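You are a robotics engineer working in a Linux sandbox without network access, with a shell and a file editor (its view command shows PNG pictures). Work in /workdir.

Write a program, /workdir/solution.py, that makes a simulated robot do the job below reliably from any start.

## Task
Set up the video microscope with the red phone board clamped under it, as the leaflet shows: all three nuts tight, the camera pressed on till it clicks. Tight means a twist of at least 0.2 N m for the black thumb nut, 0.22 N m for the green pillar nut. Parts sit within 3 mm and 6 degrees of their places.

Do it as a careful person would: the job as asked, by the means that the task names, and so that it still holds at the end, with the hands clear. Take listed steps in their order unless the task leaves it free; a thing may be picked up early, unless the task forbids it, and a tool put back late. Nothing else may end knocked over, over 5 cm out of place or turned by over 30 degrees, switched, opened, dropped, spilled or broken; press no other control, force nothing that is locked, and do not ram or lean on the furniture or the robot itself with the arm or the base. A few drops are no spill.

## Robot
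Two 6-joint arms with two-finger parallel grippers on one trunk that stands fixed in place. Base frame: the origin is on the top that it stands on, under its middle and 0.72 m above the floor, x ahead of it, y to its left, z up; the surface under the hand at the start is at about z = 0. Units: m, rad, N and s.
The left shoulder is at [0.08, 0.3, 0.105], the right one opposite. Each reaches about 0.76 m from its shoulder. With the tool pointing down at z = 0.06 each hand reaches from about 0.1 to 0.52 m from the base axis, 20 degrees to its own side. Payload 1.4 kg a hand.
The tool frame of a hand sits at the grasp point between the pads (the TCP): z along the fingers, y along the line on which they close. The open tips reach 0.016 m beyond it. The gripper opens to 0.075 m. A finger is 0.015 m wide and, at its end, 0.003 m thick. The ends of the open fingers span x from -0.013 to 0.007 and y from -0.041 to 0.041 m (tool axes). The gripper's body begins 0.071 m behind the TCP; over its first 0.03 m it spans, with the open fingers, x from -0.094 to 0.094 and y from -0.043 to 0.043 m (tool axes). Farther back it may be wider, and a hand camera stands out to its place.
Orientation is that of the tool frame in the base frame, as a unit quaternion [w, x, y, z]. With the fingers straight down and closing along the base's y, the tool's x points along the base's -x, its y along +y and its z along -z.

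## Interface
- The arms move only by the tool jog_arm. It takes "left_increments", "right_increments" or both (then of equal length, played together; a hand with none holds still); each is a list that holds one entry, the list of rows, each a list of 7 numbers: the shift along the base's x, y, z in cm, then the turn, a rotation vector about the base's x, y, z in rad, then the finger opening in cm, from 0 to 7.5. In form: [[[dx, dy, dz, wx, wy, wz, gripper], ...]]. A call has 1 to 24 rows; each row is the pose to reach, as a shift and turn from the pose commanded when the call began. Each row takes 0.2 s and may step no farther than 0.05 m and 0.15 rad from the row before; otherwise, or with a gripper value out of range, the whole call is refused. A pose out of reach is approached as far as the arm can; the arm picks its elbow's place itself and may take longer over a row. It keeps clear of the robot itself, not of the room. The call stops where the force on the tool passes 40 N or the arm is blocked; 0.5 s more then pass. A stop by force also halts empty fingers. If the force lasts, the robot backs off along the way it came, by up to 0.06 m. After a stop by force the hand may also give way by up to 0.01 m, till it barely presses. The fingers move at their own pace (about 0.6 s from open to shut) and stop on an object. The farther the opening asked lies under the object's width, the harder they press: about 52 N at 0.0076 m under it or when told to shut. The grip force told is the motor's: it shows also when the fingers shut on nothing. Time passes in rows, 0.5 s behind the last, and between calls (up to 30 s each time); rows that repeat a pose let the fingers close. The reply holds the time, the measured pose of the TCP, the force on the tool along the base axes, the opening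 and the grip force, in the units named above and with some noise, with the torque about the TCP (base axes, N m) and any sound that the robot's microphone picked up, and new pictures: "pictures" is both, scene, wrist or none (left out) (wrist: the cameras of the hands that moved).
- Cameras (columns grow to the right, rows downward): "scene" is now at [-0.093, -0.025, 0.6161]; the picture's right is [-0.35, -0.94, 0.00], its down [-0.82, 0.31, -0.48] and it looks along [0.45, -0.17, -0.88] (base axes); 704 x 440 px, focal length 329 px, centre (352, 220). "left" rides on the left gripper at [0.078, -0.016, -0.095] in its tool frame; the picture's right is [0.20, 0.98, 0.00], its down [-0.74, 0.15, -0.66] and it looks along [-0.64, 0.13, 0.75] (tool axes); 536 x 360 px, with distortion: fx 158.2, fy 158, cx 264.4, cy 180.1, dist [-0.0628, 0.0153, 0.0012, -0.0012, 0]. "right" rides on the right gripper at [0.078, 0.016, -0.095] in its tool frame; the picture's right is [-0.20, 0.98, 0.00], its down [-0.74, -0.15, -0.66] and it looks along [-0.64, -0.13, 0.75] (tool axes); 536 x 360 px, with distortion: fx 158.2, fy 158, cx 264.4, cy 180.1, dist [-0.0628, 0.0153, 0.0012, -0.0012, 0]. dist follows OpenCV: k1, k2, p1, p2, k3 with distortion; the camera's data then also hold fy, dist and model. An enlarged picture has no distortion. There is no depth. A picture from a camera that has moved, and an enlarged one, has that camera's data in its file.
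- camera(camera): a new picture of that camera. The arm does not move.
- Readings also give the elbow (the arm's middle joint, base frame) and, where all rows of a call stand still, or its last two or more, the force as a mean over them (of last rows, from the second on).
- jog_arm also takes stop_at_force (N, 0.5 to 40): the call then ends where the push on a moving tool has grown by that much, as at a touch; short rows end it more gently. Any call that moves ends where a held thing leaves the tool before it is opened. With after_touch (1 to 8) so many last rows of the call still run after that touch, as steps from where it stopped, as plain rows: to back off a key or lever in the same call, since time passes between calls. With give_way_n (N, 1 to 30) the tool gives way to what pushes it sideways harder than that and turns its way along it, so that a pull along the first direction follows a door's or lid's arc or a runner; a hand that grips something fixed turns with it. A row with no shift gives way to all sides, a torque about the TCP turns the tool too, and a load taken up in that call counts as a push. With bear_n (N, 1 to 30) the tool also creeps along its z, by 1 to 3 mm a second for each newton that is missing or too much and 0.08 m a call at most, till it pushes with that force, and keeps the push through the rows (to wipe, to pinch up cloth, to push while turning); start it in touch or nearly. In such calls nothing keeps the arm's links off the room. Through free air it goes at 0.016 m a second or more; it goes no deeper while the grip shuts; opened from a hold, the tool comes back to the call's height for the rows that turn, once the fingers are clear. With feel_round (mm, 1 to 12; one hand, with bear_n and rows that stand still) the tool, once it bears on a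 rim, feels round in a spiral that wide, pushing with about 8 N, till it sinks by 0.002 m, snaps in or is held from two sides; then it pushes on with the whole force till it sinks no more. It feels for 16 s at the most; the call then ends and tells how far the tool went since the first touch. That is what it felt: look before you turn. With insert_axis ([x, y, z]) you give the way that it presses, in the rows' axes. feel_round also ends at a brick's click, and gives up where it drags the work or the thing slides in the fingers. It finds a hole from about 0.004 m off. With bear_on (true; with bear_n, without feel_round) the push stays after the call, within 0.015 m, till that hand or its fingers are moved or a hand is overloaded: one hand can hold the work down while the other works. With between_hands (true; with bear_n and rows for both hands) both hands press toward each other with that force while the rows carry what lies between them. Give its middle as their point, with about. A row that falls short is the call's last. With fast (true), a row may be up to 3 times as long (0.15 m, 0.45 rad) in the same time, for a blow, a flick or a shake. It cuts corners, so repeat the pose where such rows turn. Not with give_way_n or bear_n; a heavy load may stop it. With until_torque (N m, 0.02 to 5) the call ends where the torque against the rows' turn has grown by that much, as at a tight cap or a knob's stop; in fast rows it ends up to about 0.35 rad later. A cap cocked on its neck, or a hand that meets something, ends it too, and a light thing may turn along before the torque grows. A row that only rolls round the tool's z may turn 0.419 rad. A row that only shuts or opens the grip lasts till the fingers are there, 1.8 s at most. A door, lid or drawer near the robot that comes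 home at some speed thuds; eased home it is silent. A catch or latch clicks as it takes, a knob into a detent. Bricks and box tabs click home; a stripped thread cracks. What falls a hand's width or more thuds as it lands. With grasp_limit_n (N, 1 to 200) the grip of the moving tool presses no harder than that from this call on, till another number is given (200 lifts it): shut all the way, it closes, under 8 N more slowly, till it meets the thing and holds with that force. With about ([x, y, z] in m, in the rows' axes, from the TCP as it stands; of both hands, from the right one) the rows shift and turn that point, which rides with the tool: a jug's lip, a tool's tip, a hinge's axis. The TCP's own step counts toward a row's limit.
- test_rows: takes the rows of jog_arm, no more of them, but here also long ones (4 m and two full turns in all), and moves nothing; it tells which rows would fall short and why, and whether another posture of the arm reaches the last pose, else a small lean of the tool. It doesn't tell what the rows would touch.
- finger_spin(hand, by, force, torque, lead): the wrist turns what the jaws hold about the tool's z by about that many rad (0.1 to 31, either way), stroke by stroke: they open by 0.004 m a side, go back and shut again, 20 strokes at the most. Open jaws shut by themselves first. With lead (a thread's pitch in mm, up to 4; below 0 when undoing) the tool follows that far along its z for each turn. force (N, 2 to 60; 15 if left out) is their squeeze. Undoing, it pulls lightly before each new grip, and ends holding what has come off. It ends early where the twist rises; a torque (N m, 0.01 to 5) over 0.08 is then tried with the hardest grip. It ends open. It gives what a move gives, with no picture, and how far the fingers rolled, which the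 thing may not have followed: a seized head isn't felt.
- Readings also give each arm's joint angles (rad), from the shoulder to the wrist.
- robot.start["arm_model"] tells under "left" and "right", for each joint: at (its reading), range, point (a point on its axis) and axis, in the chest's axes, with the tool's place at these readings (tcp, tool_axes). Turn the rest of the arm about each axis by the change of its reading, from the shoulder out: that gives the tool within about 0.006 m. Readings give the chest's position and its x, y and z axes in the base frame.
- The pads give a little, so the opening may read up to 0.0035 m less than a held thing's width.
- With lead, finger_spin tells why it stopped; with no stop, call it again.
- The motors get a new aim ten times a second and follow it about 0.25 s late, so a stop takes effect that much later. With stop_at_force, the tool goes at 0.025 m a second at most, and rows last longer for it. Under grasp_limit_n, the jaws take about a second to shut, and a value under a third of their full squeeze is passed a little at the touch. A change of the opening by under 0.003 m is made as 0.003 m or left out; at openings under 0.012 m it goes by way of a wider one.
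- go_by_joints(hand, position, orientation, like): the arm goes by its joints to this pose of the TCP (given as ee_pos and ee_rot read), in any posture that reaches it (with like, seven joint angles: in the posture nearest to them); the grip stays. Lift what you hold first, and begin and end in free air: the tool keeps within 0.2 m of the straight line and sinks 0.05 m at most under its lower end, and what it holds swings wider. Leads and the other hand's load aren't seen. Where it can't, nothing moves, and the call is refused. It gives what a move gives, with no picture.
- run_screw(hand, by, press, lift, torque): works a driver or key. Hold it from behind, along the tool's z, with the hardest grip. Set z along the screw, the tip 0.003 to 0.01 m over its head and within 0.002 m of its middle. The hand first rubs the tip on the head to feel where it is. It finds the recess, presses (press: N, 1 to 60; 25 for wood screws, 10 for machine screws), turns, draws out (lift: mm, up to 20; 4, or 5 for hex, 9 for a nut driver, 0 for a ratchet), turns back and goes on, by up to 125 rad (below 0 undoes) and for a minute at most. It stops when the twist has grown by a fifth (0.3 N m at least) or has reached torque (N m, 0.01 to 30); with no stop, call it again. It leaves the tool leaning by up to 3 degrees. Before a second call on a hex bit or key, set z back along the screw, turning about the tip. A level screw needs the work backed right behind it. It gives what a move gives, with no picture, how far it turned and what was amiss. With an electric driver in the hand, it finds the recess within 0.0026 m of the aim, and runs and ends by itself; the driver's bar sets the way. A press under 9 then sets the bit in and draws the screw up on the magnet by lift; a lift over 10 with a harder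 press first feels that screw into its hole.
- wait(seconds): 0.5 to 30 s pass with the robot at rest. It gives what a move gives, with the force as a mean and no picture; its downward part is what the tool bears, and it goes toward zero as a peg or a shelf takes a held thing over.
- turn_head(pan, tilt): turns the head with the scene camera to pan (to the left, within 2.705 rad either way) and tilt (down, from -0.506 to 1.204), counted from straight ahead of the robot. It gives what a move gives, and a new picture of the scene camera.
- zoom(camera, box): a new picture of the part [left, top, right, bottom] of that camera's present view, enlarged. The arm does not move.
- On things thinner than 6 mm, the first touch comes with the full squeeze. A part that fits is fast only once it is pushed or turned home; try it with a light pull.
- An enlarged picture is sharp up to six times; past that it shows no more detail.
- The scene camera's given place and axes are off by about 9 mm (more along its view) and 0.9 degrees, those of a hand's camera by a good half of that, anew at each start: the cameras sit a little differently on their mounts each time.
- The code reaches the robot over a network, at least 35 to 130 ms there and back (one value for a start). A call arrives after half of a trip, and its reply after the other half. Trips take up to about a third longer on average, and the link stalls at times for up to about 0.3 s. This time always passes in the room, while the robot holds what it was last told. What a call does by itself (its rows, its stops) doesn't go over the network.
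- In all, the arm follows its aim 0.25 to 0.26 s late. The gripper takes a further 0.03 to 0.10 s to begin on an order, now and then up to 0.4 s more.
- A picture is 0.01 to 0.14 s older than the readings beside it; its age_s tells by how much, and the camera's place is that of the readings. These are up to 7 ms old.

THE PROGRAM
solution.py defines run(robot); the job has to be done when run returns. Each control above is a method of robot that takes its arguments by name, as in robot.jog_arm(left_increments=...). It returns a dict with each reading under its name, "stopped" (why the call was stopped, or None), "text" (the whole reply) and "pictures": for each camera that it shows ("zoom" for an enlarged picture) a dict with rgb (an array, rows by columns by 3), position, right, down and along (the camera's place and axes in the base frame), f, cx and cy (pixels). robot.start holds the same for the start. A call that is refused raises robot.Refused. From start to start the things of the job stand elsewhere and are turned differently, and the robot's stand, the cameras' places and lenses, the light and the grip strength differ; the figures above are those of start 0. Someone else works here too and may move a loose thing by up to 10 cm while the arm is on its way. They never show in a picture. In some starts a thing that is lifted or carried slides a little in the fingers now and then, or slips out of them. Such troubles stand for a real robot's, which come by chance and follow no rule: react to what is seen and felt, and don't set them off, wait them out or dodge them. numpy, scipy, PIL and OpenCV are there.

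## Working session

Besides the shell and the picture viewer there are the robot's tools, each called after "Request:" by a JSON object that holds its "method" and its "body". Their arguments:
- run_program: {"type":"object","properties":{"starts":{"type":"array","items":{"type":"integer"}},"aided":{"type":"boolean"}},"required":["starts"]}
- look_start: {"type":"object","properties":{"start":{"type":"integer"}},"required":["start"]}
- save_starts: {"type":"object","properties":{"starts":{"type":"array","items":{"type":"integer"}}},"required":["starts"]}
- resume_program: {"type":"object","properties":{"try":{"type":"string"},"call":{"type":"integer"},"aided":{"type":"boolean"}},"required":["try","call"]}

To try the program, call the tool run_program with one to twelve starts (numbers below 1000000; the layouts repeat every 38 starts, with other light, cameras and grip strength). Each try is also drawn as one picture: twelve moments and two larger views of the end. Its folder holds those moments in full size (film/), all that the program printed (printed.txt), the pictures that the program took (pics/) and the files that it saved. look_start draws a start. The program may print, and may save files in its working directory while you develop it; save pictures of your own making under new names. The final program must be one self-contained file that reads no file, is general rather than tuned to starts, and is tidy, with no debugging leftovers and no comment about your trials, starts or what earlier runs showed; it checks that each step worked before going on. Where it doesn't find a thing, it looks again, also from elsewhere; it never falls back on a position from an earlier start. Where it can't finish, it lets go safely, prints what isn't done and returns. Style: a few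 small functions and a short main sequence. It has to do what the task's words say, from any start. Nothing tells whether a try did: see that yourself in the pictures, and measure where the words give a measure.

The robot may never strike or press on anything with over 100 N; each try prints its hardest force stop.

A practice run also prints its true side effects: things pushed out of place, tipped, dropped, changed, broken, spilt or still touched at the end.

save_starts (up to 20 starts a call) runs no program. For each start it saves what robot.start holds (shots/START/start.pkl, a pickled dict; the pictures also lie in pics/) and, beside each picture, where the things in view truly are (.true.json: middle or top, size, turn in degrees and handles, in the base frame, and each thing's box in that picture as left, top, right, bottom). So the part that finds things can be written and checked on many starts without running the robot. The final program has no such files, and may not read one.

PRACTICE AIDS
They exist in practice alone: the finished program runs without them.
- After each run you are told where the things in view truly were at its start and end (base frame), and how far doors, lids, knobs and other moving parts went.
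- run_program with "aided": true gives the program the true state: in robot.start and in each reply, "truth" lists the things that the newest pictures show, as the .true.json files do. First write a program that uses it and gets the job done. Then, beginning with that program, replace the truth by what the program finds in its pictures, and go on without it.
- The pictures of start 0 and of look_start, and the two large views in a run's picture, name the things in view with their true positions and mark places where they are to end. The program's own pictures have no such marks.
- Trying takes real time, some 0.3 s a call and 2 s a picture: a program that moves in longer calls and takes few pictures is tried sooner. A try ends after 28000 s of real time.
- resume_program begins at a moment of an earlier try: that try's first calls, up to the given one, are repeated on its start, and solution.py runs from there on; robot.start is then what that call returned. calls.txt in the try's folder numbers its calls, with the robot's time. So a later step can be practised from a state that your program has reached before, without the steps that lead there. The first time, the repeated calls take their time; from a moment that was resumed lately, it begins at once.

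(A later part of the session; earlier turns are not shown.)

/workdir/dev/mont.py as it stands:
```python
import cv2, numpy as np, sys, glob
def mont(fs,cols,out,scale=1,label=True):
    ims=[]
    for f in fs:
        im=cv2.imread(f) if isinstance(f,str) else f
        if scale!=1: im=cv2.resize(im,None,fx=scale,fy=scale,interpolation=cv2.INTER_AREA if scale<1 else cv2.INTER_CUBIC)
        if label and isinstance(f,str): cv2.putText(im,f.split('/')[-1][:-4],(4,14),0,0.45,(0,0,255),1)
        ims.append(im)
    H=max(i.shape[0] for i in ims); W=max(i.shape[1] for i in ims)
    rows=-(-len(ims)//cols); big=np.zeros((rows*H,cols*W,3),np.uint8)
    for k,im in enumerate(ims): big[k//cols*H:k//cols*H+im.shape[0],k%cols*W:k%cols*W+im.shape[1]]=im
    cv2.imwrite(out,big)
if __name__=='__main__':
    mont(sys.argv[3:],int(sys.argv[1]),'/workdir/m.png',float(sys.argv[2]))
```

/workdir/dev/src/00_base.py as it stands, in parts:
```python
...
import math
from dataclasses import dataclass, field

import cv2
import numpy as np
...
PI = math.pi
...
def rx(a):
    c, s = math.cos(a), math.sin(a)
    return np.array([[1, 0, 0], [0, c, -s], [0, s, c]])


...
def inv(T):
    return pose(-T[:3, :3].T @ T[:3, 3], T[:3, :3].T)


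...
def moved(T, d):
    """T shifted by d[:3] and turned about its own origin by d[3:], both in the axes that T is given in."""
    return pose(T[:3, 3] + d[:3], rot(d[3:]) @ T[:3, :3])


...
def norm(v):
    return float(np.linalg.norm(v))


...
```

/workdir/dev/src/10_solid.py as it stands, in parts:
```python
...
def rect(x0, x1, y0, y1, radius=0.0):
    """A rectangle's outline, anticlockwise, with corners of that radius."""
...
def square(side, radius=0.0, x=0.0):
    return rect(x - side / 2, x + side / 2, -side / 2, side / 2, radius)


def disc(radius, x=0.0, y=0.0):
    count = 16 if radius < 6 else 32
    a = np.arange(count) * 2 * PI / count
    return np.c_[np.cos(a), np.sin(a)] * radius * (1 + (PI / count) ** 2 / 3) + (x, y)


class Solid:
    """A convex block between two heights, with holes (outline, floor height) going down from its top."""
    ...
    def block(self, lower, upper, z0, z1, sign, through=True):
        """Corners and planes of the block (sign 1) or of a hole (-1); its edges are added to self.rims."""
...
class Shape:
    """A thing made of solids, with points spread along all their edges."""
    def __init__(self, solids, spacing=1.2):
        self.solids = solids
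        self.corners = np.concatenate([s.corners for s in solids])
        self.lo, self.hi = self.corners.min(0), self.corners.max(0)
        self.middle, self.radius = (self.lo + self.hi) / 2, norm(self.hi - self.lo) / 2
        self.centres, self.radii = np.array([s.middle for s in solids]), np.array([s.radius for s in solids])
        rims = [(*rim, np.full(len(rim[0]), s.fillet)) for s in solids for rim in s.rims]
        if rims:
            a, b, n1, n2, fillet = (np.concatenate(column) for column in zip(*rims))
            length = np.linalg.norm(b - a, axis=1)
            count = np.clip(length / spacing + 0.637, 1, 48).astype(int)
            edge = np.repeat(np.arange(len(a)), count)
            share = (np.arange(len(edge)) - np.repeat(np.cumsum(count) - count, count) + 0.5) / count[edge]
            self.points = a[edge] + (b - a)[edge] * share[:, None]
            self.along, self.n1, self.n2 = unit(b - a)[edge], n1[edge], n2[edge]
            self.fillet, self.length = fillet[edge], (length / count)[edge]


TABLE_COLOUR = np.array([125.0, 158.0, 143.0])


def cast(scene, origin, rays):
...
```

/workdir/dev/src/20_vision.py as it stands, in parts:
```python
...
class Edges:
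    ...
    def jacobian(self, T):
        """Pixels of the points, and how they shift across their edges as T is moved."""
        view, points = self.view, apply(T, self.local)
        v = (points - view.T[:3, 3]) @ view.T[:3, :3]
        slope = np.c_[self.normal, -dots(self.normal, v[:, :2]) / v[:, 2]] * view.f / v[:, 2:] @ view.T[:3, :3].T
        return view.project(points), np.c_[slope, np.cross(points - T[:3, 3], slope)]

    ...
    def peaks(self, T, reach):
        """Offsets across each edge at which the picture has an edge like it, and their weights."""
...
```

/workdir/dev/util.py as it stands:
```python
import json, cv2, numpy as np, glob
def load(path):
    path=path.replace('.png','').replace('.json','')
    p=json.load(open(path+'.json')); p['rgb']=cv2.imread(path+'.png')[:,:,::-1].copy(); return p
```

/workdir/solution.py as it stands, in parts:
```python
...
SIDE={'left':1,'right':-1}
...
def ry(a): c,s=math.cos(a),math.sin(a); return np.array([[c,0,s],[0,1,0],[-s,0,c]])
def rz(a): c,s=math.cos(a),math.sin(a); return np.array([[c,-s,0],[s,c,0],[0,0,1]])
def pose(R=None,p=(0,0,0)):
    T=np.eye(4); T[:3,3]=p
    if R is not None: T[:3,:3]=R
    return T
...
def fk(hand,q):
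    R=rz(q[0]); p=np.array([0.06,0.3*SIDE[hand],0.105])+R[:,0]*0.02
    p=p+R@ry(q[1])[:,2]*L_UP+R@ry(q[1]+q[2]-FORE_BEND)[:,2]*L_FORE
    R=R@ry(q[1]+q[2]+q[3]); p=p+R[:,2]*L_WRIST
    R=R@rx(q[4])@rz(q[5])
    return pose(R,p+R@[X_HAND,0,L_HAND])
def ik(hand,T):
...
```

```bash
cd /workdir && ls shots/3/pics; python3 dev/mont.py 2 1 shots/3/pics/*scene.png shots/7/pics/*scene.png shots/12/pics/*scene.png shots/16/pics/*scene.png; grep -v "^ *$" runs/008_start0/solution.py | tail -28
```

```text
000_left.json
000_left.png
000_left.true.json
000_right.json
000_right.png
000_right.true.json
000_scene.json
000_scene.png
000_scene.true.json
    R,c=cam_of(p); v=(np.asarray(X)-c)@R; x,y=v[0]/v[2],v[1]/v[2]
    if 'dist' in p:
        k1,k2,p1,p2,k3=p['dist']; r2=x*x+y*y; k=1+k1*r2+k2*r2*r2
        x,y=x*k+2*p1*x*y+p2*(r2+2*x*x),y*k+p1*(r2+2*y*y)+2*p2*x*y
    return p['f']*x+p['cx'],p.get('fy',p['f'])*y+p['cy']
def zoom_at(robot,cam,p,X,k):
    u,v=pix(p,X); H,W=p['rgb'].shape[:2]; w,h=W/k,H/k
    l=min(max(u-w/2,0),W-w); t=min(max(v-h/2,0),H-h)
    return robot.zoom(camera=cam,box=[int(l),int(t),int(l+w),int(t+h)])['pictures']['zoom']
import pickle
def run(robot):
    R=Arm0(robot,'right')
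    R.jmove(tool([0.40,-0.3,0.25],0,0.6))
    R.jmove(tool([0.29,-0.12,0.24],0.4,0.5))
    R.jmove(tool([0.22,-0.08,0.09],0.0,0.1))
    q0=ik('right',R.cmd); log=[]
    def go(qs,tag):
        r=R.path([fk('right',q) for q in qs]); log.append((tag,r['time'],qs[-1],joints('right',r),read_pose('right',r),r['right_ft_force']))
    for k in range(12): go([q0],'hold')
    for a in list(range(1,13))+list(range(11,-13,-1))+list(range(-11,1)): go([q0+0.002*a],'tri')
    for k in range(6): go([q0],'hold')
    for amp in (0.01,0.03,0.1):
      for s in (1,-1):
        go([q0+s*amp*0.3,q0+s*amp*0.6,q0+s*amp],'away'); go([q0+s*amp*0.6,q0+s*amp*0.3,q0],'back')
        for k in range(3): go([q0],'hold')
    for k in range(4):
        r=robot.wait(seconds=3); log.append(('wait',r['time'],q0,joints('right',r),read_pose('right',r),r['right_ft_force']))
    pickle.dump((q0,log),open('log.pkl','wb'))
```

View /workdir/m.png

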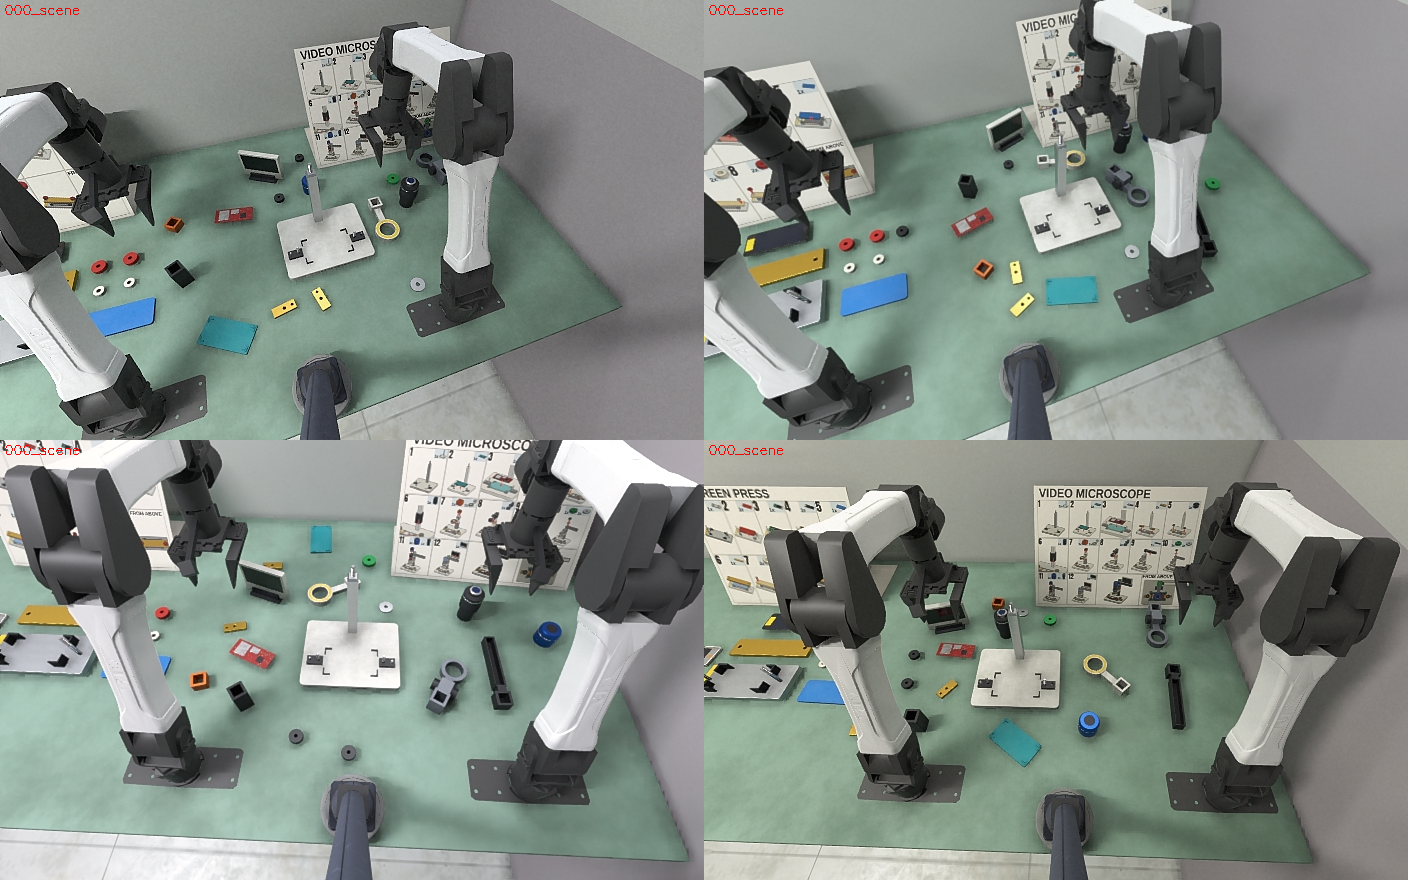

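```bash
cd /workdir && cat > dev/build.py <<'E'
"""build.py [experiment.py ...]: solution.py = dev/src/*.py (+ experiment files, which may redefine run)"""
import glob, sys
text=''.join(open(f).read() for f in sorted(glob.glob('/workdir/dev/src/*.py'))).rstrip()+'\n'
for f in sys.argv[1:]: text+='\n\n'+open(f).read()
compile(text,'solution.py','exec'); open('/workdir/solution.py','w').write(text); print(len(text.split('\n')),'lines')
E
mkdir -p dev/exp && cat > dev/exp/arm0.py <<'E'
import pickle
class A0:
    def __init__(s,robot,hand):
        s.robot,s.hand,s.g=robot,hand,75; s.take(robot.start); s.aim=s.q.copy()
    def take(s,r):
        s.r=r; j=r[s.hand+'_joint angles']; k=-SIDE[s.hand]
        q=np.array([k*j[0],j[1],j[3],j[4],k*(j[5]-PI/2),k*j[6]]); s.raw=q
        J=jacobian(s.hand,q)[:3]; s.miss=1000*np.array(r[s.hand+'_ee_pos'])-fk(s.hand,q)[:3,3]
        s.q=q+J.T@np.linalg.solve(J@J.T+np.eye(3)*(0.1/0.0003)**2,s.miss)
    def rows(s,qs,**kw):
        for i in range(0,len(qs),24):
            A=fk(s.hand,s.aim); rows=[[float(v) for v in np.r_[gap(A,fk(s.hand,q))*[.1,.1,.1,1,1,1],s.g/10]] for q in qs[i:i+24]]
            s.take(s.robot.jog_arm(**{s.hand+'_increments':[rows]},**kw)); s.aim=qs[i:i+24][-1]
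            if s.r['stopped'] or 'reach' in s.r['text']: print('!!',s.r['stopped'],[l for l in s.r['text'].split('\n') if 'reach' in l])
            if s.r['stopped']: s.aim=s.q.copy(); break
    def go(s,T,**kw):
        b=ik(s.hand,T); d=gap(fk(s.hand,s.aim),T); n=int(max(norm(d[:3])/25,norm(d[3:])/0.1,np.abs(b-s.aim).max()/0.08))+1
        s.rows([s.aim+(b-s.aim)*k/n for k in range(1,n+1)],**kw)
def tool(p,yaw=0,tilt=0): return pose(p,rz(yaw)@ry(PI-tilt))
E
cat > dev/exp/e10.py <<'E'
def run(robot):
    R=A0(robot,'right'); rng=np.random.default_rng(0); log=[]
    R.go(tool([400,-300,250],0,0.6)); R.go(tool([290,-120,240],0.4,0.5)); R.go(tool([220,-80,90],0,0.1)); q0=R.aim.copy()
    for name,amps in (('none',[]),('a12',[12,10,8,6,4,2]),('a20',[20,17,14,12,10,8,6,4,2]),('slow12',[12,10,8,6,4,2]),('slow10f',[10,9,8,7,6,5,4,3,2,1]),('a30',[30,27,24,21,18,15,12,10,8,6,4,2])):
        for k in range(8):
            q=q0+rng.normal(0,0.008,6); rep=2 if 'slow' in name else 1
            R.rows([q]+[q+(-1)**(i+k)*a*1e-3 for i,a in enumerate(amps) for _ in range(rep)]+[q])
            log.append((name,q,R.q,R.miss,R.r['right_ft_force'],R.r['right_torque']))
    # press on the table
    R.go(tool([130,-150,110],0.8,0.0)); R.g=0
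    R.go(tool([300,-420,120],0,0.0)); 
    for z in (60,40,30,25,20,15,10,5,0,-5,-10,-20,-10,0,10,20,30,60):
        R.go(tool([300,-420,z],0,0.0)); R.rows([R.aim]*2); log.append(('press',R.aim,R.q,R.miss,R.r['right_ft_force'],R.r['right_torque']))
    for z in (40,20,10,0,-10,-20,0,20,60):
        R.go(tool([300,-420,z],0,0.6)); R.rows([R.aim]*2); log.append(('press2',R.aim,R.q,R.miss,R.r['right_ft_force'],R.r['right_torque']))
    R.go(tool([300,-420,40],0,0.0))
    R.go(tool([300,-420,0],0,0.0),stop_at_force=3); print(R.r['text'][:900])
    R.rows([R.aim]*3,bear_n=5); print(R.r['text'][:900])
    R.rows([R.aim]*3,bear_n=10,feel_round=3); print(R.r['text'][:900])
    pickle.dump(log,open('log.pkl','wb'))
E
python3 dev/build.py dev/exp/arm0.py dev/exp/e10.py; python3 - <<'E'
import pickle
l=pickle.load(open('/workdir/runs/009_start0/log.pkl','rb'))
p=l[0]['pic']; print({k:v for k,v in p.items() if k!='rgb'}); print(l[0]['T'])
E
```

```text
436 lines
{'position': array([ 0.1413, -0.1315,  0.3466]), 'right': array([0.7562, 0.5485, 0.3569]), 'down': array([ 0.4191, -0.8248,  0.3796]), 'along': array([ 0.5026, -0.1376, -0.8535]), 'f': 479.3, 'cx': 245.6, 'cy': 311.2, 'age_s': 0.08}
[[-0.78478655  0.61086332  0.10467129  0.2022    ]
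 [ 0.58785205  0.68018529  0.43792458 -0.1459    ]
 [ 0.19631619  0.40520855 -0.89289752  0.2397    ]
 [ 0.          0.          0.          1.        ]]
```

Request:
{"method": "run_program", "body": {"starts": [0]}}

```text
start 0: the program crashed; ended at 122 s after 44 calls; force stops 0; side effects: none; picture: runs/010_start0/film.png
truly, at the start (base frame, m): teal board cradle middle [0.459, -0.101, 0.004], turned -153.0 degrees; red phone board middle [0.354, 0.078, 0.01], turned -87.0 degrees; gold board clamp middle [0.449, 0.059, 0.004], turned -140.0 degrees; gold board clamp middle [0.407, 0.166, 0.004], turned -5.0 degrees; long black spacer middle [0.272, 0.127, 0.028], turned 99.0 degrees; short orange spacer middle [0.06, 0.132, 0.01], turned -96.0 degrees; white ring lamp middle [0.134, -0.095, 0.011], turned 176.0 degrees; grey focus arm middle [0.205, -0.234, 0.02], turned -90.0 degrees; black zoom lens middle [0.475, -0.346, 0.043], turned -148.0 degrees; black monitor bracket middle [0.207, -0.359, 0.012], turned -4.0 degrees; thick silver washer middle [0.421, -0.223, 0.003], turned 121.0 degrees; small white monitor middle [0.532, 0.14, 0.043], turned -81.0 degrees; black thumb nut middle [0.202, 0.078, 0.008], turned -40.0 degrees; black thumb nut middle [0.11, 0.125, 0.008], turned 57.0 degrees; blue microscope camera middle [0.35, -0.321, 0.02], turned -67.0 degrees; red thumb nut middle [0.39, 0.345, 0.008], turned -90.0 degrees
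truly, at the end (base frame, m): teal board cradle middle [0.459, -0.101, 0.004], turned -153.0 degrees; red phone board middle [0.354, 0.078, 0.01], turned -87.0 degrees; gold board clamp middle [0.449, 0.059, 0.004], turned -140.0 degrees; gold board clamp middle [0.407, 0.166, 0.004], turned -5.0 degrees; long black spacer middle [0.272, 0.127, 0.028], turned 99.0 degrees; short orange spacer middle [0.06, 0.132, 0.01], turned -96.0 degrees; white ring lamp middle [0.134, -0.095, 0.011], turned 176.0 degrees; grey focus arm middle [0.205, -0.234, 0.02], turned -90.0 degrees; black zoom lens middle [0.475, -0.346, 0.043], turned -148.0 degrees; black monitor bracket middle [0.207, -0.359, 0.012], turned -4.0 degrees; thick silver washer middle [0.421, -0.223, 0.003], turned 121.0 degrees; small white monitor middle [0.532, 0.14, 0.043], turned -81.0 degrees; black thumb nut middle [0.202, 0.078, 0.008], turned -40.0 degrees; black thumb nut middle [0.11, 0.125, 0.008], turned 57.0 degrees; blue microscope camera middle [0.35, -0.321, 0.02], turned -67.0 degrees; green pillar nut middle [0.217, -0.459, 0.008], turned 144.0 degrees
Traceback (most recent call last):
  File "solution.py", line 422, in run
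    R.rows([q]+[q+(-1)**(i+k)*a*1e-3 for i,a in enumerate(amps) for _ in range(rep)]+[q])
    ~~~~~~^^^^^^^^^^^^^^^^^^^^^^^^^^^^^^^^^^^^^^^^^^^^^^^^^^^^^^^^^^^^^^^^^^^^^^^^^^^^^^^
  File "solution.py", line 407, in rows
    s.take(s.robot.jog_arm(**{s.hand+'_increments':[rows]},**kw)); s.aim=qs[i:i+24][-1]
           ~~~~~~~~~~~~~~~^^^^^^^^^^^^^^^^^^^^^^^^^^^^^^^^^^^^^^
Refused: row 3 steps farther than a row can; nothing moved
```

```bash
cd /workdir && sed -i "s/,('a30',\[30,27,24,21,18,15,12,10,8,6,4,2\])//" dev/exp/e10.py && python3 dev/build.py dev/exp/arm0.py dev/exp/e10.py
```

```text
436 lines
```

Request:
{"method": "run_program", "body": {"starts": [0], "aided": true}}

```text
start 0: the program ran to its end; ended at 204 s after 103 calls; force stops 3, the hardest at 54 N; side effects: none; picture: runs/011_start0/film.png
truly, at the start (base frame, m): teal board cradle middle [0.459, -0.101, 0.004], turned -153.0 degrees; red phone board middle [0.354, 0.078, 0.01], turned -87.0 degrees; gold board clamp middle [0.449, 0.059, 0.004], turned -140.0 degrees; gold board clamp middle [0.407, 0.166, 0.004], turned -5.0 degrees; long black spacer middle [0.272, 0.127, 0.028], turned 99.0 degrees; short orange spacer middle [0.06, 0.132, 0.01], turned -96.0 degrees; white ring lamp middle [0.134, -0.095, 0.011], turned 176.0 degrees; grey focus arm middle [0.205, -0.234, 0.02], turned -90.0 degrees; black zoom lens middle [0.475, -0.346, 0.043], turned -148.0 degrees; black monitor bracket middle [0.207, -0.359, 0.012], turned -4.0 degrees; thick silver washer middle [0.421, -0.223, 0.003], turned 121.0 degrees; small white monitor middle [0.532, 0.14, 0.043], turned -81.0 degrees; black thumb nut middle [0.202, 0.078, 0.008], turned -40.0 degrees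; black thumb nut middle [0.11, 0.125, 0.008], turned 57.0 degrees; blue microscope camera middle [0.35, -0.321, 0.02], turned -67.0 degrees; red thumb nut middle [0.39, 0.345, 0.008], turned -90.0 degrees
truly, at the end (base frame, m): teal board cradle middle [0.459, -0.101, 0.004], turned -153.0 degrees; red phone board middle [0.354, 0.078, 0.01], turned -87.0 degrees; gold board clamp middle [0.449, 0.059, 0.004], turned -140.0 degrees; gold board clamp middle [0.407, 0.166, 0.004], turned -5.0 degrees; long black spacer middle [0.272, 0.127, 0.028], turned 99.0 degrees; short orange spacer middle [0.06, 0.132, 0.01], turned -96.0 degrees; white ring lamp middle [0.134, -0.095, 0.011], turned 176.0 degrees; grey focus arm middle [0.205, -0.234, 0.02], turned -90.0 degrees; black zoom lens middle [0.475, -0.346, 0.043], turned -148.0 degrees; black monitor bracket middle [0.207, -0.359, 0.012], turned -4.0 degrees; thick silver washer middle [0.421, -0.223, 0.003], turned 121.0 degrees; small white monitor middle [0.532, 0.14, 0.043], turned -81.0 degrees; black thumb nut middle [0.202, 0.078, 0.008], turned -40.0 degrees; black thumb nut middle [0.11, 0.125, 0.008], turned 57.0 degrees; blue microscope camera middle [0.35, -0.321, 0.02], turned -67.0 degrees; green pillar nut middle [0.217, -0.459, 0.008], turned 144.0 degrees
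oint angles: [0.005, 0.447, 0.0, 1.33, 1.382, 1.566, 0.009]
left_elbow: [0.1942, 0.2991, 0.3431]
right_ee_pos: [0.3054, -0.4239, 0.0169]
right_ee_rot: [0.008, -0.008, 1.0, -0.004]
right_ft_force: [0.4, -0.3, -0.1]
right_torque: [0.02, -0.02, 0.03]
right_width: 0.0
right_grasp_force: 0.1
right_joint angles: [-0.401, 0.23, 0.0, 2.005, 0.887, 1.573, -0.419]
right_elbow: [0.134, -0.3312, 0.3619]
right joints allow a turn about the tool's z of: [2.618, -1.571]
chest position: [0.0001, 0.0001, 0.1049]
chest axes: [[1.0, 0.0, 0.0], [0.0, 1.0, 0.0], [0.0, 0.0, 1.0]]
head pan, tilt: [-0.358, 1.066]
stops so far: 3, the hardest at 54 N
stopped in row 2 (right hand): the force on the tool changed by
time: 186.7
left_ee_pos: [0.3976, 0.2968, 0.1122]
left_ee_rot: [-0.009, -0.002, 1.0, -0.002]
left_ft_force: [-0.6, 0.2, -0.2]
left_mean force: [-0.05, -0.46, 0.04]
left_torque: [-0.03, 0.0, 0.02]
left_width: 0.075
left_grasp_force: 0.1
left_joint angles: [0.005, 0.447, 0.0, 1.33, 1.382, 1.566, 0.009]
left_elbow: [0.1942, 0.2991, 0.3431]
right_ee_pos: [0.3058, -0.4241, 0.0162]
right_ee_rot: [0.009, -0.008, 1.0, -0.004]
right_ft_force: [0.8, -0.7, 4.5]
right_mean force: [1.03, -0.77, 4.25]
right_torque: [0.03, 0.01, 0.0]
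right_width: 0.0
right_grasp_force: 0.1
right_joint angles: [-0.401, 0.232, 0.0, 2.007, 0.883, 1.573, -0.419]
right_elbow: [0.1339, -0.3319, 0.362]
right joints allow a turn about the tool's z of: [2.618, -1.571]
chest position: [0.0001, 0.0001, 0.1049]
chest axes: [[1.0, 0.0, 0.0], [0.0, 1.0, -0.0001], [0.0, 0.0001, 1.0]]
head pan, tilt: [-0.358, 1.066]
stops so far: 3, t
time: 203.7
left_ee_pos: [0.3976, 0.2968, 0.1122]
left_ee_rot: [-0.009, -0.002, 1.0, -0.002]
left_ft_force: [-0.1, -0.2, 0.3]
left_mean force: [-0.05, -0.02, 0.01]
left_torque: [0.02, -0.01, 0.0]
left_width: 0.075
left_grasp_force: 0.1
left_joint angles: [0.005, 0.447, 0.0, 1.33, 1.382, 1.566, 0.009]
left_elbow: [0.1942, 0.2991, 0.3431]
right_ee_pos: [0.3054, -0.4246, 0.0158]
right_ee_rot: [0.017, -0.007, 1.0, -0.012]
right_ft_force: [1.8, 0.2, 9.2]
right_mean force: [-0.04, 0.62, 8.96]
right_torque: [0.01, 0.05, 0.0]
right_width: 0.0
right_grasp_force: 0.0
right_joint angles: [-0.401, 0.215, 0.0, 2.028, 0.859, 1.58, -0.415]
right_elbow: [0.1299, -0.33, 0.363]
right joints allow a turn about the tool's z of: [2.618, -1.571]
the right tool went since the first touch: [-0.0002, -0.0003, 0.0001]
chest position: [0.0001, 0.0001, 0.1049]
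chest axes: [[1.0, 0.0, 0.0001], [0.0, 1.0, -0.0001], [
```

```bash
cd /workdir && grep -a '^!!' runs/011_start0/printed.txt | cut -c1-400; cat > /tmp/a.py <<'E'
exec(open('/workdir/dev/lib.py').read())
log=pickle.load(open('runs/011_start0/log.pkl','rb'))
for name in ('none','a12','a20','slow12','slow10f'):
    L=[l for l in log if l[0]==name]; e=np.array([l[2]-l[1] for l in L])*1000; d=np.array([gap(fk('right',l[1]),fk('right',l[2]))[:3] for l in L])
    print(name,'mean',e.mean(0),'sd',e.std(0),'tcp',d.mean(0),d.std(0))
print(np.array([l[3] for l in log]).std(0),np.array([l[3] for l in log]).mean(0))
for l in log:
    if 'press' in l[0]:
        J=jacobian('right',l[2]); tau=J.T@np.r_[np.array(l[4])/1000,l[5]]
        print(l[0],round(fk('right',l[1])[2,3]),fk('right',l[2])[:3,3].round(1),((l[2]-l[1])*1000).round(0),l[4],tau.round(2))
E
python3 /tmp/a.py
```

```text
!! stopped in row 1 (right hand): the force on the tool passed its limit at 43 N (the readings are from after the stop); the commanded pose is now the measured one []
!! stopped in row 3 (right hand): the force on the tool passed its limit at 54 N (the readings are from after the stop); the commanded pose is now the measured one []
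!! stopped in row 2 (right hand): the force on the tool passed its limit at 43 N (the readings are from after the stop); the commanded pose is now the measured one []
!! stopped in row 2 (right hand): the force on the tool changed by as much as was asked; the commanded pose now lies on the row's line, as far along as the tool got []
none mean [-1.83  0.23 -0.84  1.86  1.56 -2.82] sd [1.95 3.72 2.15 4.47 3.43 1.65] tcp [ 0.47 -0.75  0.12] [1.09 1.32 1.05]
a12 mean [-0.24  0.3   0.68  0.41  0.33 -0.59] sd [1.7  1.52 0.65 1.84 2.03 2.  ] tcp [-0.1  -0.33 -0.24] [0.38 0.43 0.36]
a20 mean [-2.11 -0.06  0.96  0.85 -1.75 -3.26] sd [0.97 1.18 1.78 1.09 2.03 2.22] tcp [-0.07 -0.65 -0.17] [0.34 0.23 0.39]
slow12 mean [-0.3  -0.12  1.05 -0.55  0.19 -1.62] sd [1.27 1.42 1.88 1.89 1.06 1.8 ] tcp [-0.01 -0.26 -0.23] [0.38 0.37 0.36]
slow10f mean [-1.24 -0.03  0.6   0.16 -1.18 -2.  ] sd [0.9  1.11 1.55 1.16 1.23 0.94] tcp [-0.01 -0.31 -0.11] [0.23 0.35 0.34]
[0.21 0.22 0.24] [ 0.03  0.03 -0.03]
press 60 [ 300.9 -419.5   61.5] [ 4. -2. -4.  3.  2.  2.] [-0.2, 0.1, 0.0] [-0.01 -0.01  0.05  0.03  0.02  0.01]
press 40 [ 299.8 -419.6   41.3] [ 2. -2. -3.  6.  2.  2.] [1.1, 0.0, 0.3] [ 0.17 -0.08 -0.33 -0.17 -0.07 -0.04]
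press 30 [ 299.8 -419.5   31.2] [ 2. -2. -3.  6.  2.  2.] [0.4, -0.1, -0.8] [ 0.01  0.18  0.03 -0.12 -0.03  0.01]
press 25 [ 300.4 -419.9   27.5] [ 2. -4. -6.  9.  2. -0.] [-0.2, 0.4, 0.3] [ 0.06 -0.07  0.03  0.07 -0.04  0.03]
press 20 [ 300.2 -419.9   22.5] [ 2. -4. -6.  9.  2. -0.] [0.3, 0.4, 0.0] [ 0.1  -0.   -0.03 -0.02 -0.1   0.05]
press 15 [ 300.1 -419.9   17.3] [ 2. -3. -6.  9.  2. -0.] [-0.4, -0.4, -0.3] [-0.18  0.12  0.16  0.06  0.05  0.02]
press 10 [ 300.7 -420.2   16.1] [  2. -10. -15.  22.   2.  -0.] [0.3, -0.6, 5.0] [-0.12 -1.3  -1.14  0.06  0.14 -0.02]
press 5 [ 300.4 -420.5   15.5] [  0. -17. -25.  41.   2.  -0.] [-0.1, 0.4, 7.8] [ 0.07 -1.96 -1.43  0.32  0.07  0.03]
press 0 [ 300.7 -420.1   15.4] [  2. -26. -35.  60.   2.  -0.] [0.9, 0.8, 11.8] [ 0.29 -3.01 -2.44  0.31 -0.02  0.04]
press -5 [ 300.7 -420.2   15.3] [  2. -36. -45.  78.   2.  -0.] [2.2, 0.3, 15.7] [ 0.35 -4.13 -3.68  0.11 -0.01  0.  ]
press -10 [ 300.9 -420.2   15. ] [  2. -45. -54.  96.   2.  -0.] [0.8, -0.7, 19.4] [-0.07 -4.99 -4.09  0.45  0.27 -0.03]
press -20 [ 300.2 -420.    14. ] [  2. -72. -62. 125.   2.  -0.] [1.5, 0.5, 25.4] [ 0.24 -6.36 -5.18  0.74  0.21  0.08]
press -10 [ 300.8 -420.2   14.9] [  2. -53. -45.  87.   2.  -0.] [0.5, 1.3, 17.9] [ 0.37 -4.44 -3.39  0.69  0.05  0.05]
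press 0 [ 300.6 -420.1   15.6] [  2. -35. -27.  51.   2.  -0.] [0.1, 1.6, 11.3] [ 0.35 -2.79 -2.    0.52 -0.1   0.12]
press 10 [ 300.7 -420.2   15.9] [  2. -15.  -8.  15.   2.  -0.] [-0.9, 0.6, 3.9] [ 0.04 -0.91 -0.41  0.37  0.01  0.03]
press 20 [ 300.  -419.2   19.7] [ 4. -1.  2. -2.  2.  2.] [-0.6, -1.1, -0.2] [-0.34  0.02  0.04 -0.02  0.23 -0.05]
press 30 [ 299.3 -419.2   27.2] [ 2.  7.  4. -4.  2.  2.] [0.0, -0.5, -0.3] [-0.11  0.06 -0.   -0.06  0.06 -0.03]
press 60 [ 299.7 -419.1   57.4] [ 4.  6.  4. -4.  2.  2.] [-1.6, -0.9, 0.0] [-0.41  0.03  0.33  0.25  0.26 -0.04]
press2 40 [ 299.7 -419.8   40. ] [ 4.  2. -4.  7.  7. -2.] [0.2, 0.4, -0.1] [ 0.08  0.06  0.08  0.05 -0.04  0.06]
press2 20 [ 300.  -419.9   21.8] [ 4. -6. -4.  9.  5. -2.] [-1.0, -0.4, 0.9] [-0.27 -0.16 -0.06  0.07  0.14  0.02]
press2 10 [ 300.4 -420.3   19.8] [  3. -25. -25.  47.   5.  -2.] [-4.8, 1.8, 12.2] [-0.1  -2.49 -1.97  0.19 -0.21  0.06]
press2 0 [ 300.1 -419.7   18. ] [ -8. -51. -41.  87. -15.   0.] [-10.3, 2.4, 20.1] [-0.64 -3.91 -2.63  0.69 -0.13  0.14]
press2 20 [ 297.8 -417.8   19.9] [ 0.  0.  0. -1.  0. -1.] [-2.2, 0.3, 3.9] [-0.2  -0.73 -0.47  0.17  0.01  0.04]
press2 20 [ 293.1 -414.2   19.9] [-0.  0.  0. -2.  0.  0.] [-1.9, 0.3, 5.3] [-0.16 -1.05 -0.96  0.04 -0.05  0.05]
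press2 20 [ 288.5 -410.3   19.8] [ 1.  0.  0. -2.  0. -0.] [-1.8, 1.2, 5.5] [ 0.06 -0.98 -0.8   0.21 -0.2   0.12]
press2 20 [ 289.  -410.8   19.6] [ -6. -17.  -2.  70. -16.  14.] [-10.1, 2.4, 15.0] [-0.62 -2.58 -1.1   1.22  0.03  0.18]
press2 60 [ 304.2 -421.5   53.9] [  3.  16.  20. -50.  -2.   1.] [0.4, 0.5, -0.4] [ 0.17  0.08  0.09  0.   -0.11  0.03]
```

```bash
cd /workdir
cat > dev/src/15_models.py <<'E'
# ---------------------------------------------------------------- the kit

WHITE, BLACK, STEEL, GREY = (228, 230, 230), (62, 62, 68), (185, 188, 194), (118, 125, 145)
TEAL, RED, GOLD, ORANGE = (50, 160, 175), (170, 55, 60), (195, 160, 55), (210, 110, 55)
GREEN, BLUE, YELLOW, BRIGHT = (40, 140, 72), (35, 85, 190), (235, 215, 95), (250, 255, 255)
PILLAR_X, PILLAR_TOP, STUD_Y, STUD_TOP = 83.0, 198.0, 66.0, 45.5


def corner_guides(inner, outer, start, z0, z1, colour):
    """The four L-shaped guides round a seat."""
    legs = (inner[0], outer[0], start[1], outer[1]), (start[0], outer[0], inner[1], outer[1])
    return [Solid(rect(sx * x0, sx * x1, sy * y0, sy * y1), z0, z1, colour, fillet=0.3)
            for sx in (1, -1) for sy in (1, -1) for x0, x1, y0, y1 in legs]


def pin(radius, x, y, z0, z1, edges):
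    return [Solid(disc(radius, x, y), z0, z1 - 1.2, STEEL, edges=edges),
            Solid(disc(radius, x, y), z1 - 1.2, z1, STEEL, top=disc(radius - 1, x, y), edges=edges)]


def sleeve(height, colour):
    return Solid(square(30, 2), 0, height, colour, holes=[(square(20.5), 0)], fillet=0.1)


def nut(radius, hub, bore, colour):
    return Shape([Solid(disc(radius), 5, 15, colour, holes=[(disc(bore), 0)], fillet=0.3), Solid(disc(hub), 0, 5, colour)])


def stand_shape():
    """Its origin is on the table under the middle of the board's seat, and x points at the pillar."""
    solids = [Solid(rect(-55, 105, -100, 100, 10), 0, 15, WHITE, fillet=1.5),
              *corner_guides((29, 52.8), (31.4, 55.4), (16.6, 40.5), 15, 20, BLACK),
              Solid(square(20, 0, PILLAR_X), 15, 171, (235, 238, 242)),
              Solid(square(20, 0, PILLAR_X), 171, 176, (200, 203, 210), top=square(14, 0, PILLAR_X)),
              *pin(4, PILLAR_X, 0, 176, PILLAR_TOP, True)]
    for side in (1, -1):
        solids += [Solid(rect(-10, 10, 57.1 * side, 90 * side), 15, 22, BLACK, fillet=0.3),
                   *pin(3, 0, STUD_Y * side, 22, STUD_TOP, False), *pin(2.5, 0, 83 * side, 22, 31, False)]
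    return Shape(solids)


STAND = stand_shape()
CRADLE = Shape([Solid(rect(-28, 28, -52, 52, 3), 0, 4, TEAL, fillet=0.3),
                *corner_guides((20.5, 46.5), (23.5, 49.5), (13.2, 39.2), 4, 7, TEAL)])
BOARD = Shape([Solid(rect(-20, 20, -46, 46, 1.5), 0, 3, RED, fillet=0.2), Solid(rect(-14.3, 15.3, 12, 35.8), 3, 4, STEEL),
               Solid(rect(2.7, 15.4, -12, 6.75), 3, 4, STEEL), Solid(rect(-12.9, 1.4, -30.2, -16), 3, 3.8, BLACK)])
CLAMP = Shape([Solid(rect(-10, 10, -26, 23), 0, 8, GOLD, holes=[(disc(3.3), 0), (disc(2.9, 0, 17), 0)], fillet=0.3)])
THUMB_NUT, PILLAR_NUT = nut(13.1, 8, 3.3, BLACK), nut(17.1, 11, 4.3, GREEN)
LONG_SPACER, SHORT_SPACER = Shape([sleeve(55, BLACK)]), Shape([sleeve(20, ORANGE)])
WASHER = Shape([Solid(disc(16), 0, 5, (195, 198, 208), holes=[(disc(4.6), 0)], fillet=0.3)])
LAMP = Shape([sleeve(22, WHITE), Solid(rect(-56, -15, -8, 8), 0, 12, WHITE, fillet=0.8),
              Solid(disc(29, -PILLAR_X), 0, 16, WHITE, holes=[(disc(18.9, -PILLAR_X), 0)], fillet=0.5),
              Solid(disc(26.9, -PILLAR_X), 16, 16.2, YELLOW, holes=[(disc(20.9, -PILLAR_X), 16)])])
FOCUS_ARM = Shape([sleeve(40, GREY), Solid(rect(-42, -15, -13, 13), 0, 40, GREY, fillet=1.5),
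                   Solid(rect(-60, -42, -9, 9), 0, 18, GREY, fillet=0.5),
                   Solid(disc(26, -PILLAR_X), 0, 18, GREY, holes=[(disc(18.4, -PILLAR_X), 0)], fillet=0.1),
                   Solid(disc(12), -25, 25, BLACK, at=pose((-29, 0, 22), rx(PI / 2)))])
BRACKET = Shape([sleeve(24, BLACK), Solid(rect(-8, 8, -26, -15), 0, 24, BLACK, fillet=0.5),
                 Solid(rect(-10.4, 10.4, -143, -26), 0, 24, BLACK, holes=[(rect(-7.6, 7.6, -140, -28.6), 5)], fillet=0.3)])
LENS = Shape([Solid(disc(18), 0, 35, BLACK), Solid(disc(22), 35, 66.8, BLACK), Solid(disc(22), 66.8, 69.4, BRIGHT),
              Solid(disc(22), 69.4, 75.5, BLACK, fillet=0.3), Solid(disc(12.4), 75.5, 84, BLACK),
              Solid(disc(12.4), 84, 86, STEEL, top=disc(9.7)), Solid(disc(9), 86, 86.1, (45, 55, 125))])
CAMERA = Shape([Solid(disc(22), 0, 26.1, BLUE), Solid(disc(22), 26.1, 27.6, BRIGHT), Solid(disc(22), 27.6, 36, BLUE),
                Solid(disc(22), 36, 40, BLUE, top=disc(19)), Solid(disc(12), 40, 40.1, (80, 80, 88))])
MONITOR = Shape([Solid(rect(-7, 7, -55, 55), 0, 78, WHITE, fillet=2), Solid(rect(-7.2, -7, -48.8, 48.8), 23.9, 73.7, (55, 65, 62))])
HOLDER = Shape([Solid(rect(-18, 18, -40, 40, 2), 0, 4, BLACK, fillet=0.4),
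                *[Solid(rect(7.7 * side, 11 * side, -35, 35), 4, 17, BLACK, fillet=0.4) for side in (1, -1)]])


# ---------------------------------------------------------------- the robot's own shape

FINGER = np.array([[-62, -95, 3.5, 30], [-45, -59.5, 3, 21.9], [-10.9, -27.8, 0.4, 7.8], [16, -5.3, 0, 3.2]])
FINGER_EDGE, TIP = 7.0, 16.0        # FINGER's rows: z, least x, inner and outer face; its other edge is straight


@lru_cache(maxsize=64)
def fingers(opening, grown=0.0):
    """The two fingers in the tool frame."""
    solids = []
    for side in (1, -1):
        levels = [rect(x - grown, FINGER_EDGE + grown, side * (opening / 2 + inner), side * (opening / 2 + outer + grown))
                  for _, x, inner, outer in FINGER]
        solids += [Solid(levels[k], FINGER[k, 0], FINGER[k + 1, 0] + grown * (k == 2), (50, 50, 54), top=levels[k + 1],
                         fillet=0.8, edges=k > 0 and not grown) for k in range(3)]
    return Shape(solids)


def bar(radius, z0, z1, x=0.0):
    return Solid(square(2 * radius, radius / 2, x), z0, z1, BLACK, edges=False)


PALM = Shape([Solid(rect(-99, 9, -48, 48), -112, -60, BLACK, edges=False), bar(33, -170, -112, -44), bar(48, -215, -165, -44)])
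LINK = Shape([bar(52, -45, 305)])
FOOT = Shape([bar(52, 0, 150), Solid(rect(-42, 42, -105, 105), 0, 8, BLACK, edges=False)])
MAST = Shape([bar(55, 0, 25), bar(32, 25, 520)])


@lru_cache(maxsize=64)
def hand_balls(opening):
    """Balls (x, y, z, radius) that fill the gripper and its camera, in the tool frame."""
    balls = []
    for z in (14.4, 9, 2, -6, -15, -25, -37, -50):
        x, inner, outer = (np.interp(z, FINGER[:, 0], FINGER[:, k]) for k in (1, 2, 3))
        r = (outer - inner) / 2
        balls += [(u, side * (opening / 2 + inner + r), z, r) for side in (1, -1)
                  for u in np.linspace(x + r, FINGER_EDGE - r, 3 if z > 0 else 5)]
    balls += [(x, y, -77, 15) for x in np.linspace(-82, -8, 5) for y in (-30, -10, 10, 30)]
    balls += [(x, side * (opening / 2 + 16), -64, 12) for x in (-83, -44, -5) for side in (1, -1)]
    balls += [(-44, 0, -112, 32), (-44, 0, -145, 32), (-82, 0, -102, 14), (-44, 0, -180, 44)]
    return np.array(balls + [(86, 12, -104, 24), (86, -12, -104, 24), (52, 0, -106, 14), (22, 0, -100, 14)])


E
cat > dev/src/40_belief.py <<'E'
# ---------------------------------------------------------------- what is known, and how well

def lever(r):
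    """Turns a rigid move about one point into the same move about a point r farther on."""
    return np.block([[np.eye(3), np.cross(r, np.eye(3))], [np.zeros((3, 3)), np.eye(3)]])


def both(R):
    return np.kron(np.eye(2), R)


def spread(shift, turn):
    """The covariance of a move with those errors, each one number or three."""
    return np.diag(np.r_[np.broadcast_to(shift, 3), np.broadcast_to(turn, 3)] ** 2)


class Belief:
    """A Kalman filter over the errors of the joint readings, of the cameras' mounts and of all things' poses."""
    SIZE = 6 * 32

    def __init__(self):
        self.P, self.owners, self.used = np.zeros((self.SIZE, self.SIZE)), [], 0

    def claim(self, owner, cov):
        slot = slice(self.used, self.used + len(cov))
        self.P[slot, slot], self.used = cov, slot.stop
        self.owners.append(owner)
        return slot

    def observe(self, H, info, pull):
        """Takes in a measurement of H x, given as its information and that times its deviation."""
        gain = self.P @ H.T @ np.linalg.inv(np.eye(len(H)) + info @ H @ self.P @ H.T)
        change = gain @ pull
        self.P = self.P - gain @ info @ H @ self.P
        self.P = (self.P + self.P.T) / 2
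        for owner in self.owners:
            owner.nudge(change[owner.slot])

    def fade(self, slot, kept, cov):
        """Keeps only that share of what is known in the slot, and adds new doubt."""
        self.P[slot] *= np.reshape(kept, (-1, 1))
        self.P[:, slot] *= kept
        self.P[slot, slot] += cov


class Frame:
    """An uncertain pose that rides on a parent frame (None: the base)."""

    def __init__(self, belief, parent, local, cov):
        self.belief, self.parent, self.local, self.slot = belief, parent, local, belief.claim(self, cov)

    @property
    def T(self):
        return self.local if self.parent is None else self.parent.T @ self.local

    def nudge(self, change):
        self.local = moved(self.local, change)

    def slope(self, other=None):
        """How its pose moves with each of the filter's unknowns, in the base frame or as seen from another."""
        H = np.zeros((6, Belief.SIZE))
        H[:, self.slot] = np.eye(6) if self.parent is None else both(self.parent.T[:3, :3])
        for frame, sign in ((self.parent, 1), (other, -1)):
            if frame is not None:
                H += sign * lever(self.T[:3, 3] - frame.T[:3, 3]) @ frame.slope()
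        return H

    def doubt(self, other=None):
        H = self.slope(other)
        return H @ self.belief.P @ H.T

    def loosen(self, cov):
        self.belief.fade(self.slot, 1.0, cov)

    def put(self, parent, T, cov):
        """Forgets where it was."""
        self.parent, self.local = parent, T if parent is None else inv(parent.T) @ T
        self.belief.fade(self.slot, 0.0, cov)

    def attach(self, parent):
        """From now on it rides on that frame."""
        back, A = np.eye(4) if parent is None else inv(parent.T), np.eye(Belief.SIZE)
        A[self.slot] = both(back[:3, :3]) @ self.slope(parent)
        self.belief.P = A @ self.belief.P @ A.T
        self.parent, self.local = parent, back @ self.T


E
python3 - <<'E'
import re
p='/workdir/dev/src/00_base.py'; s=open(p).read()
s=s.replace("from dataclasses import dataclass, field\n","from dataclasses import dataclass, field\nfrom functools import lru_cache\n"); open(p,'w').write(s)
p='/workdir/dev/src/10_solid.py'; s=open(p).read()
s=s.replace("""        rims = [(*rim,""","""        self.normals, self.offsets = (np.concatenate(column) for column in zip(*[s.planes for s in solids]))
        self.starts = np.cumsum([0] + [len(s.planes[1]) for s in solids[:-1]])
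        rims = [(*rim,""")
s=s.replace("""            self.fillet, self.length = fillet[edge], (length / count)[edge]
""","""            self.fillet, self.length = fillet[edge], (length / count)[edge]

    def distance(self, points):
        \"\"\"How far the points are from it at least; its holes count as filled.\"\"\"
        return np.maximum.reduceat(points @ self.normals.T - self.offsets, self.starts, axis=1).min(1)
""")
open(p,'w').write(s)
E
python3 -c "
exec(open('/workdir/dev/lib.py').read())
r=np.array([1.,2,3]); w=np.array([.1,.2,-.3]); print(lever(r)@np.r_[0,0,0,w], np.cross(w,r)); print(len(hand_balls(40)), len(STAND.points), len(STAND.normals))"
```

```text
[ 1.2 -0.6  0.   0.1  0.2 -0.3] [ 1.2 -0.6  0. ]
102 2560 274
```

```bash
cd /workdir && cat > /tmp/a.py <<'E'
import pickle,numpy as np
for n in range(20):
    s=pickle.load(open(f'shots/{n}/start.pkl','rb')); p=s['pictures']['scene']
    print(n,s['left_ee_pos'],s['right_ee_pos'],s['head pan, tilt'],p['position'],p['f'])
E
python3 /tmp/a.py; python3 dev/mont.py 5 0.45 $(for n in $(seq 0 19); do ls shots/$n/pics/*scene.png; done)
```

```text
0 [0.3977, 0.2967, 0.1123] [0.3991, -0.2965, 0.1186] [-0.358, 1.066] [-0.093  -0.025   0.6161] 328.8
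1 [0.399, 0.2964, 0.112] [0.3983, -0.2967, 0.1189] [-0.744, 0.946] [-0.1009 -0.0545  0.6253] 360.4
2 [0.398, 0.2961, 0.1206] [0.3951, -0.2965, 0.1219] [-0.524, 1.126] [-0.1021 -0.0334  0.612 ] 271.6
3 [0.3981, 0.2964, 0.1088] [0.3985, -0.2963, 0.1189] [-0.319, 0.941] [-0.0833 -0.0254  0.6257] 307.3
4 [0.3981, 0.2967, 0.1124] [0.3983, -0.2968, 0.1193] [-0.358, 0.976] [-0.0867 -0.0274  0.6229] 334.2
5 [0.3988, 0.2962, 0.1072] [0.3984, -0.2961, 0.1191] [-0.485, 1.094] [-0.0987 -0.0324  0.6141] 355.3
6 [0.3975, 0.296, 0.1123] [0.3982, -0.2967, 0.1191] [-0.386, 1.063] [-0.0935 -0.027   0.6163] 313.0
7 [0.3975, 0.2963, 0.1124] [0.3989, -0.296, 0.1189] [-0.33, 0.974] [-0.0858 -0.0255  0.623 ] 311.7
8 [0.3984, 0.2962, 0.1138] [0.3975, -0.2965, 0.1204] [-0.115, 0.906] [-0.0775 -0.0096  0.6285] 363.9
9 [0.3984, 0.2968, 0.1261] [0.3979, -0.2962, 0.1267] [-0.353, 1.019] [-0.0895 -0.026   0.6196] 266.8
10 [0.3977, 0.2966, 0.1101] [0.3984, -0.2965, 0.1169] [-0.281, 1.073] [-0.0918 -0.0197  0.6156] 360.1
11 [0.3987, 0.2958, 0.099] [0.3987, -0.2972, 0.1212] [-0.068, 0.976] [-0.0819 -0.0053  0.6229] 291.7
12 [0.3979, 0.2965, 0.1122] [0.3988, -0.2968, 0.1189] [0.03, 1.016] [-0.0847  0.0023  0.6198] 338.9
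13 [0.3986, 0.2959, 0.1124] [0.3991, -0.2968, 0.1186] [-0.232, 0.946] [-0.0818 -0.0185  0.6252] 357.9
14 [0.3989, 0.2964, 0.1117] [0.3992, -0.2969, 0.1188] [-0.157, 0.901] [-0.0776 -0.0131  0.629 ] 269.5
15 [0.3949, 0.2965, 0.1113] [0.3987, -0.2964, 0.1165] [-0.255, 1.145] [-0.0969 -0.0163  0.6107] 322.2
16 [0.3975, 0.2966, 0.1123] [0.3987, -0.2965, 0.119] [0.03, 0.942] [-0.0793  0.0025  0.6256] 300.9
17 [0.3979, 0.2968, 0.1104] [0.398, -0.2966, 0.1168] [-0.398, 1.007] [-0.0899 -0.0295  0.6205] 296.4
18 [0.3976, 0.2968, 0.1122] [0.3988, -0.2964, 0.119] [-0.147, 0.923] [-0.079  -0.0119  0.627 ] 282.4
19 [0.3981, 0.2957, 0.1067] [0.4008, -0.2966, 0.1164] [0.129, 0.997] [-0.0838  0.0098  0.6212] 344.1
```

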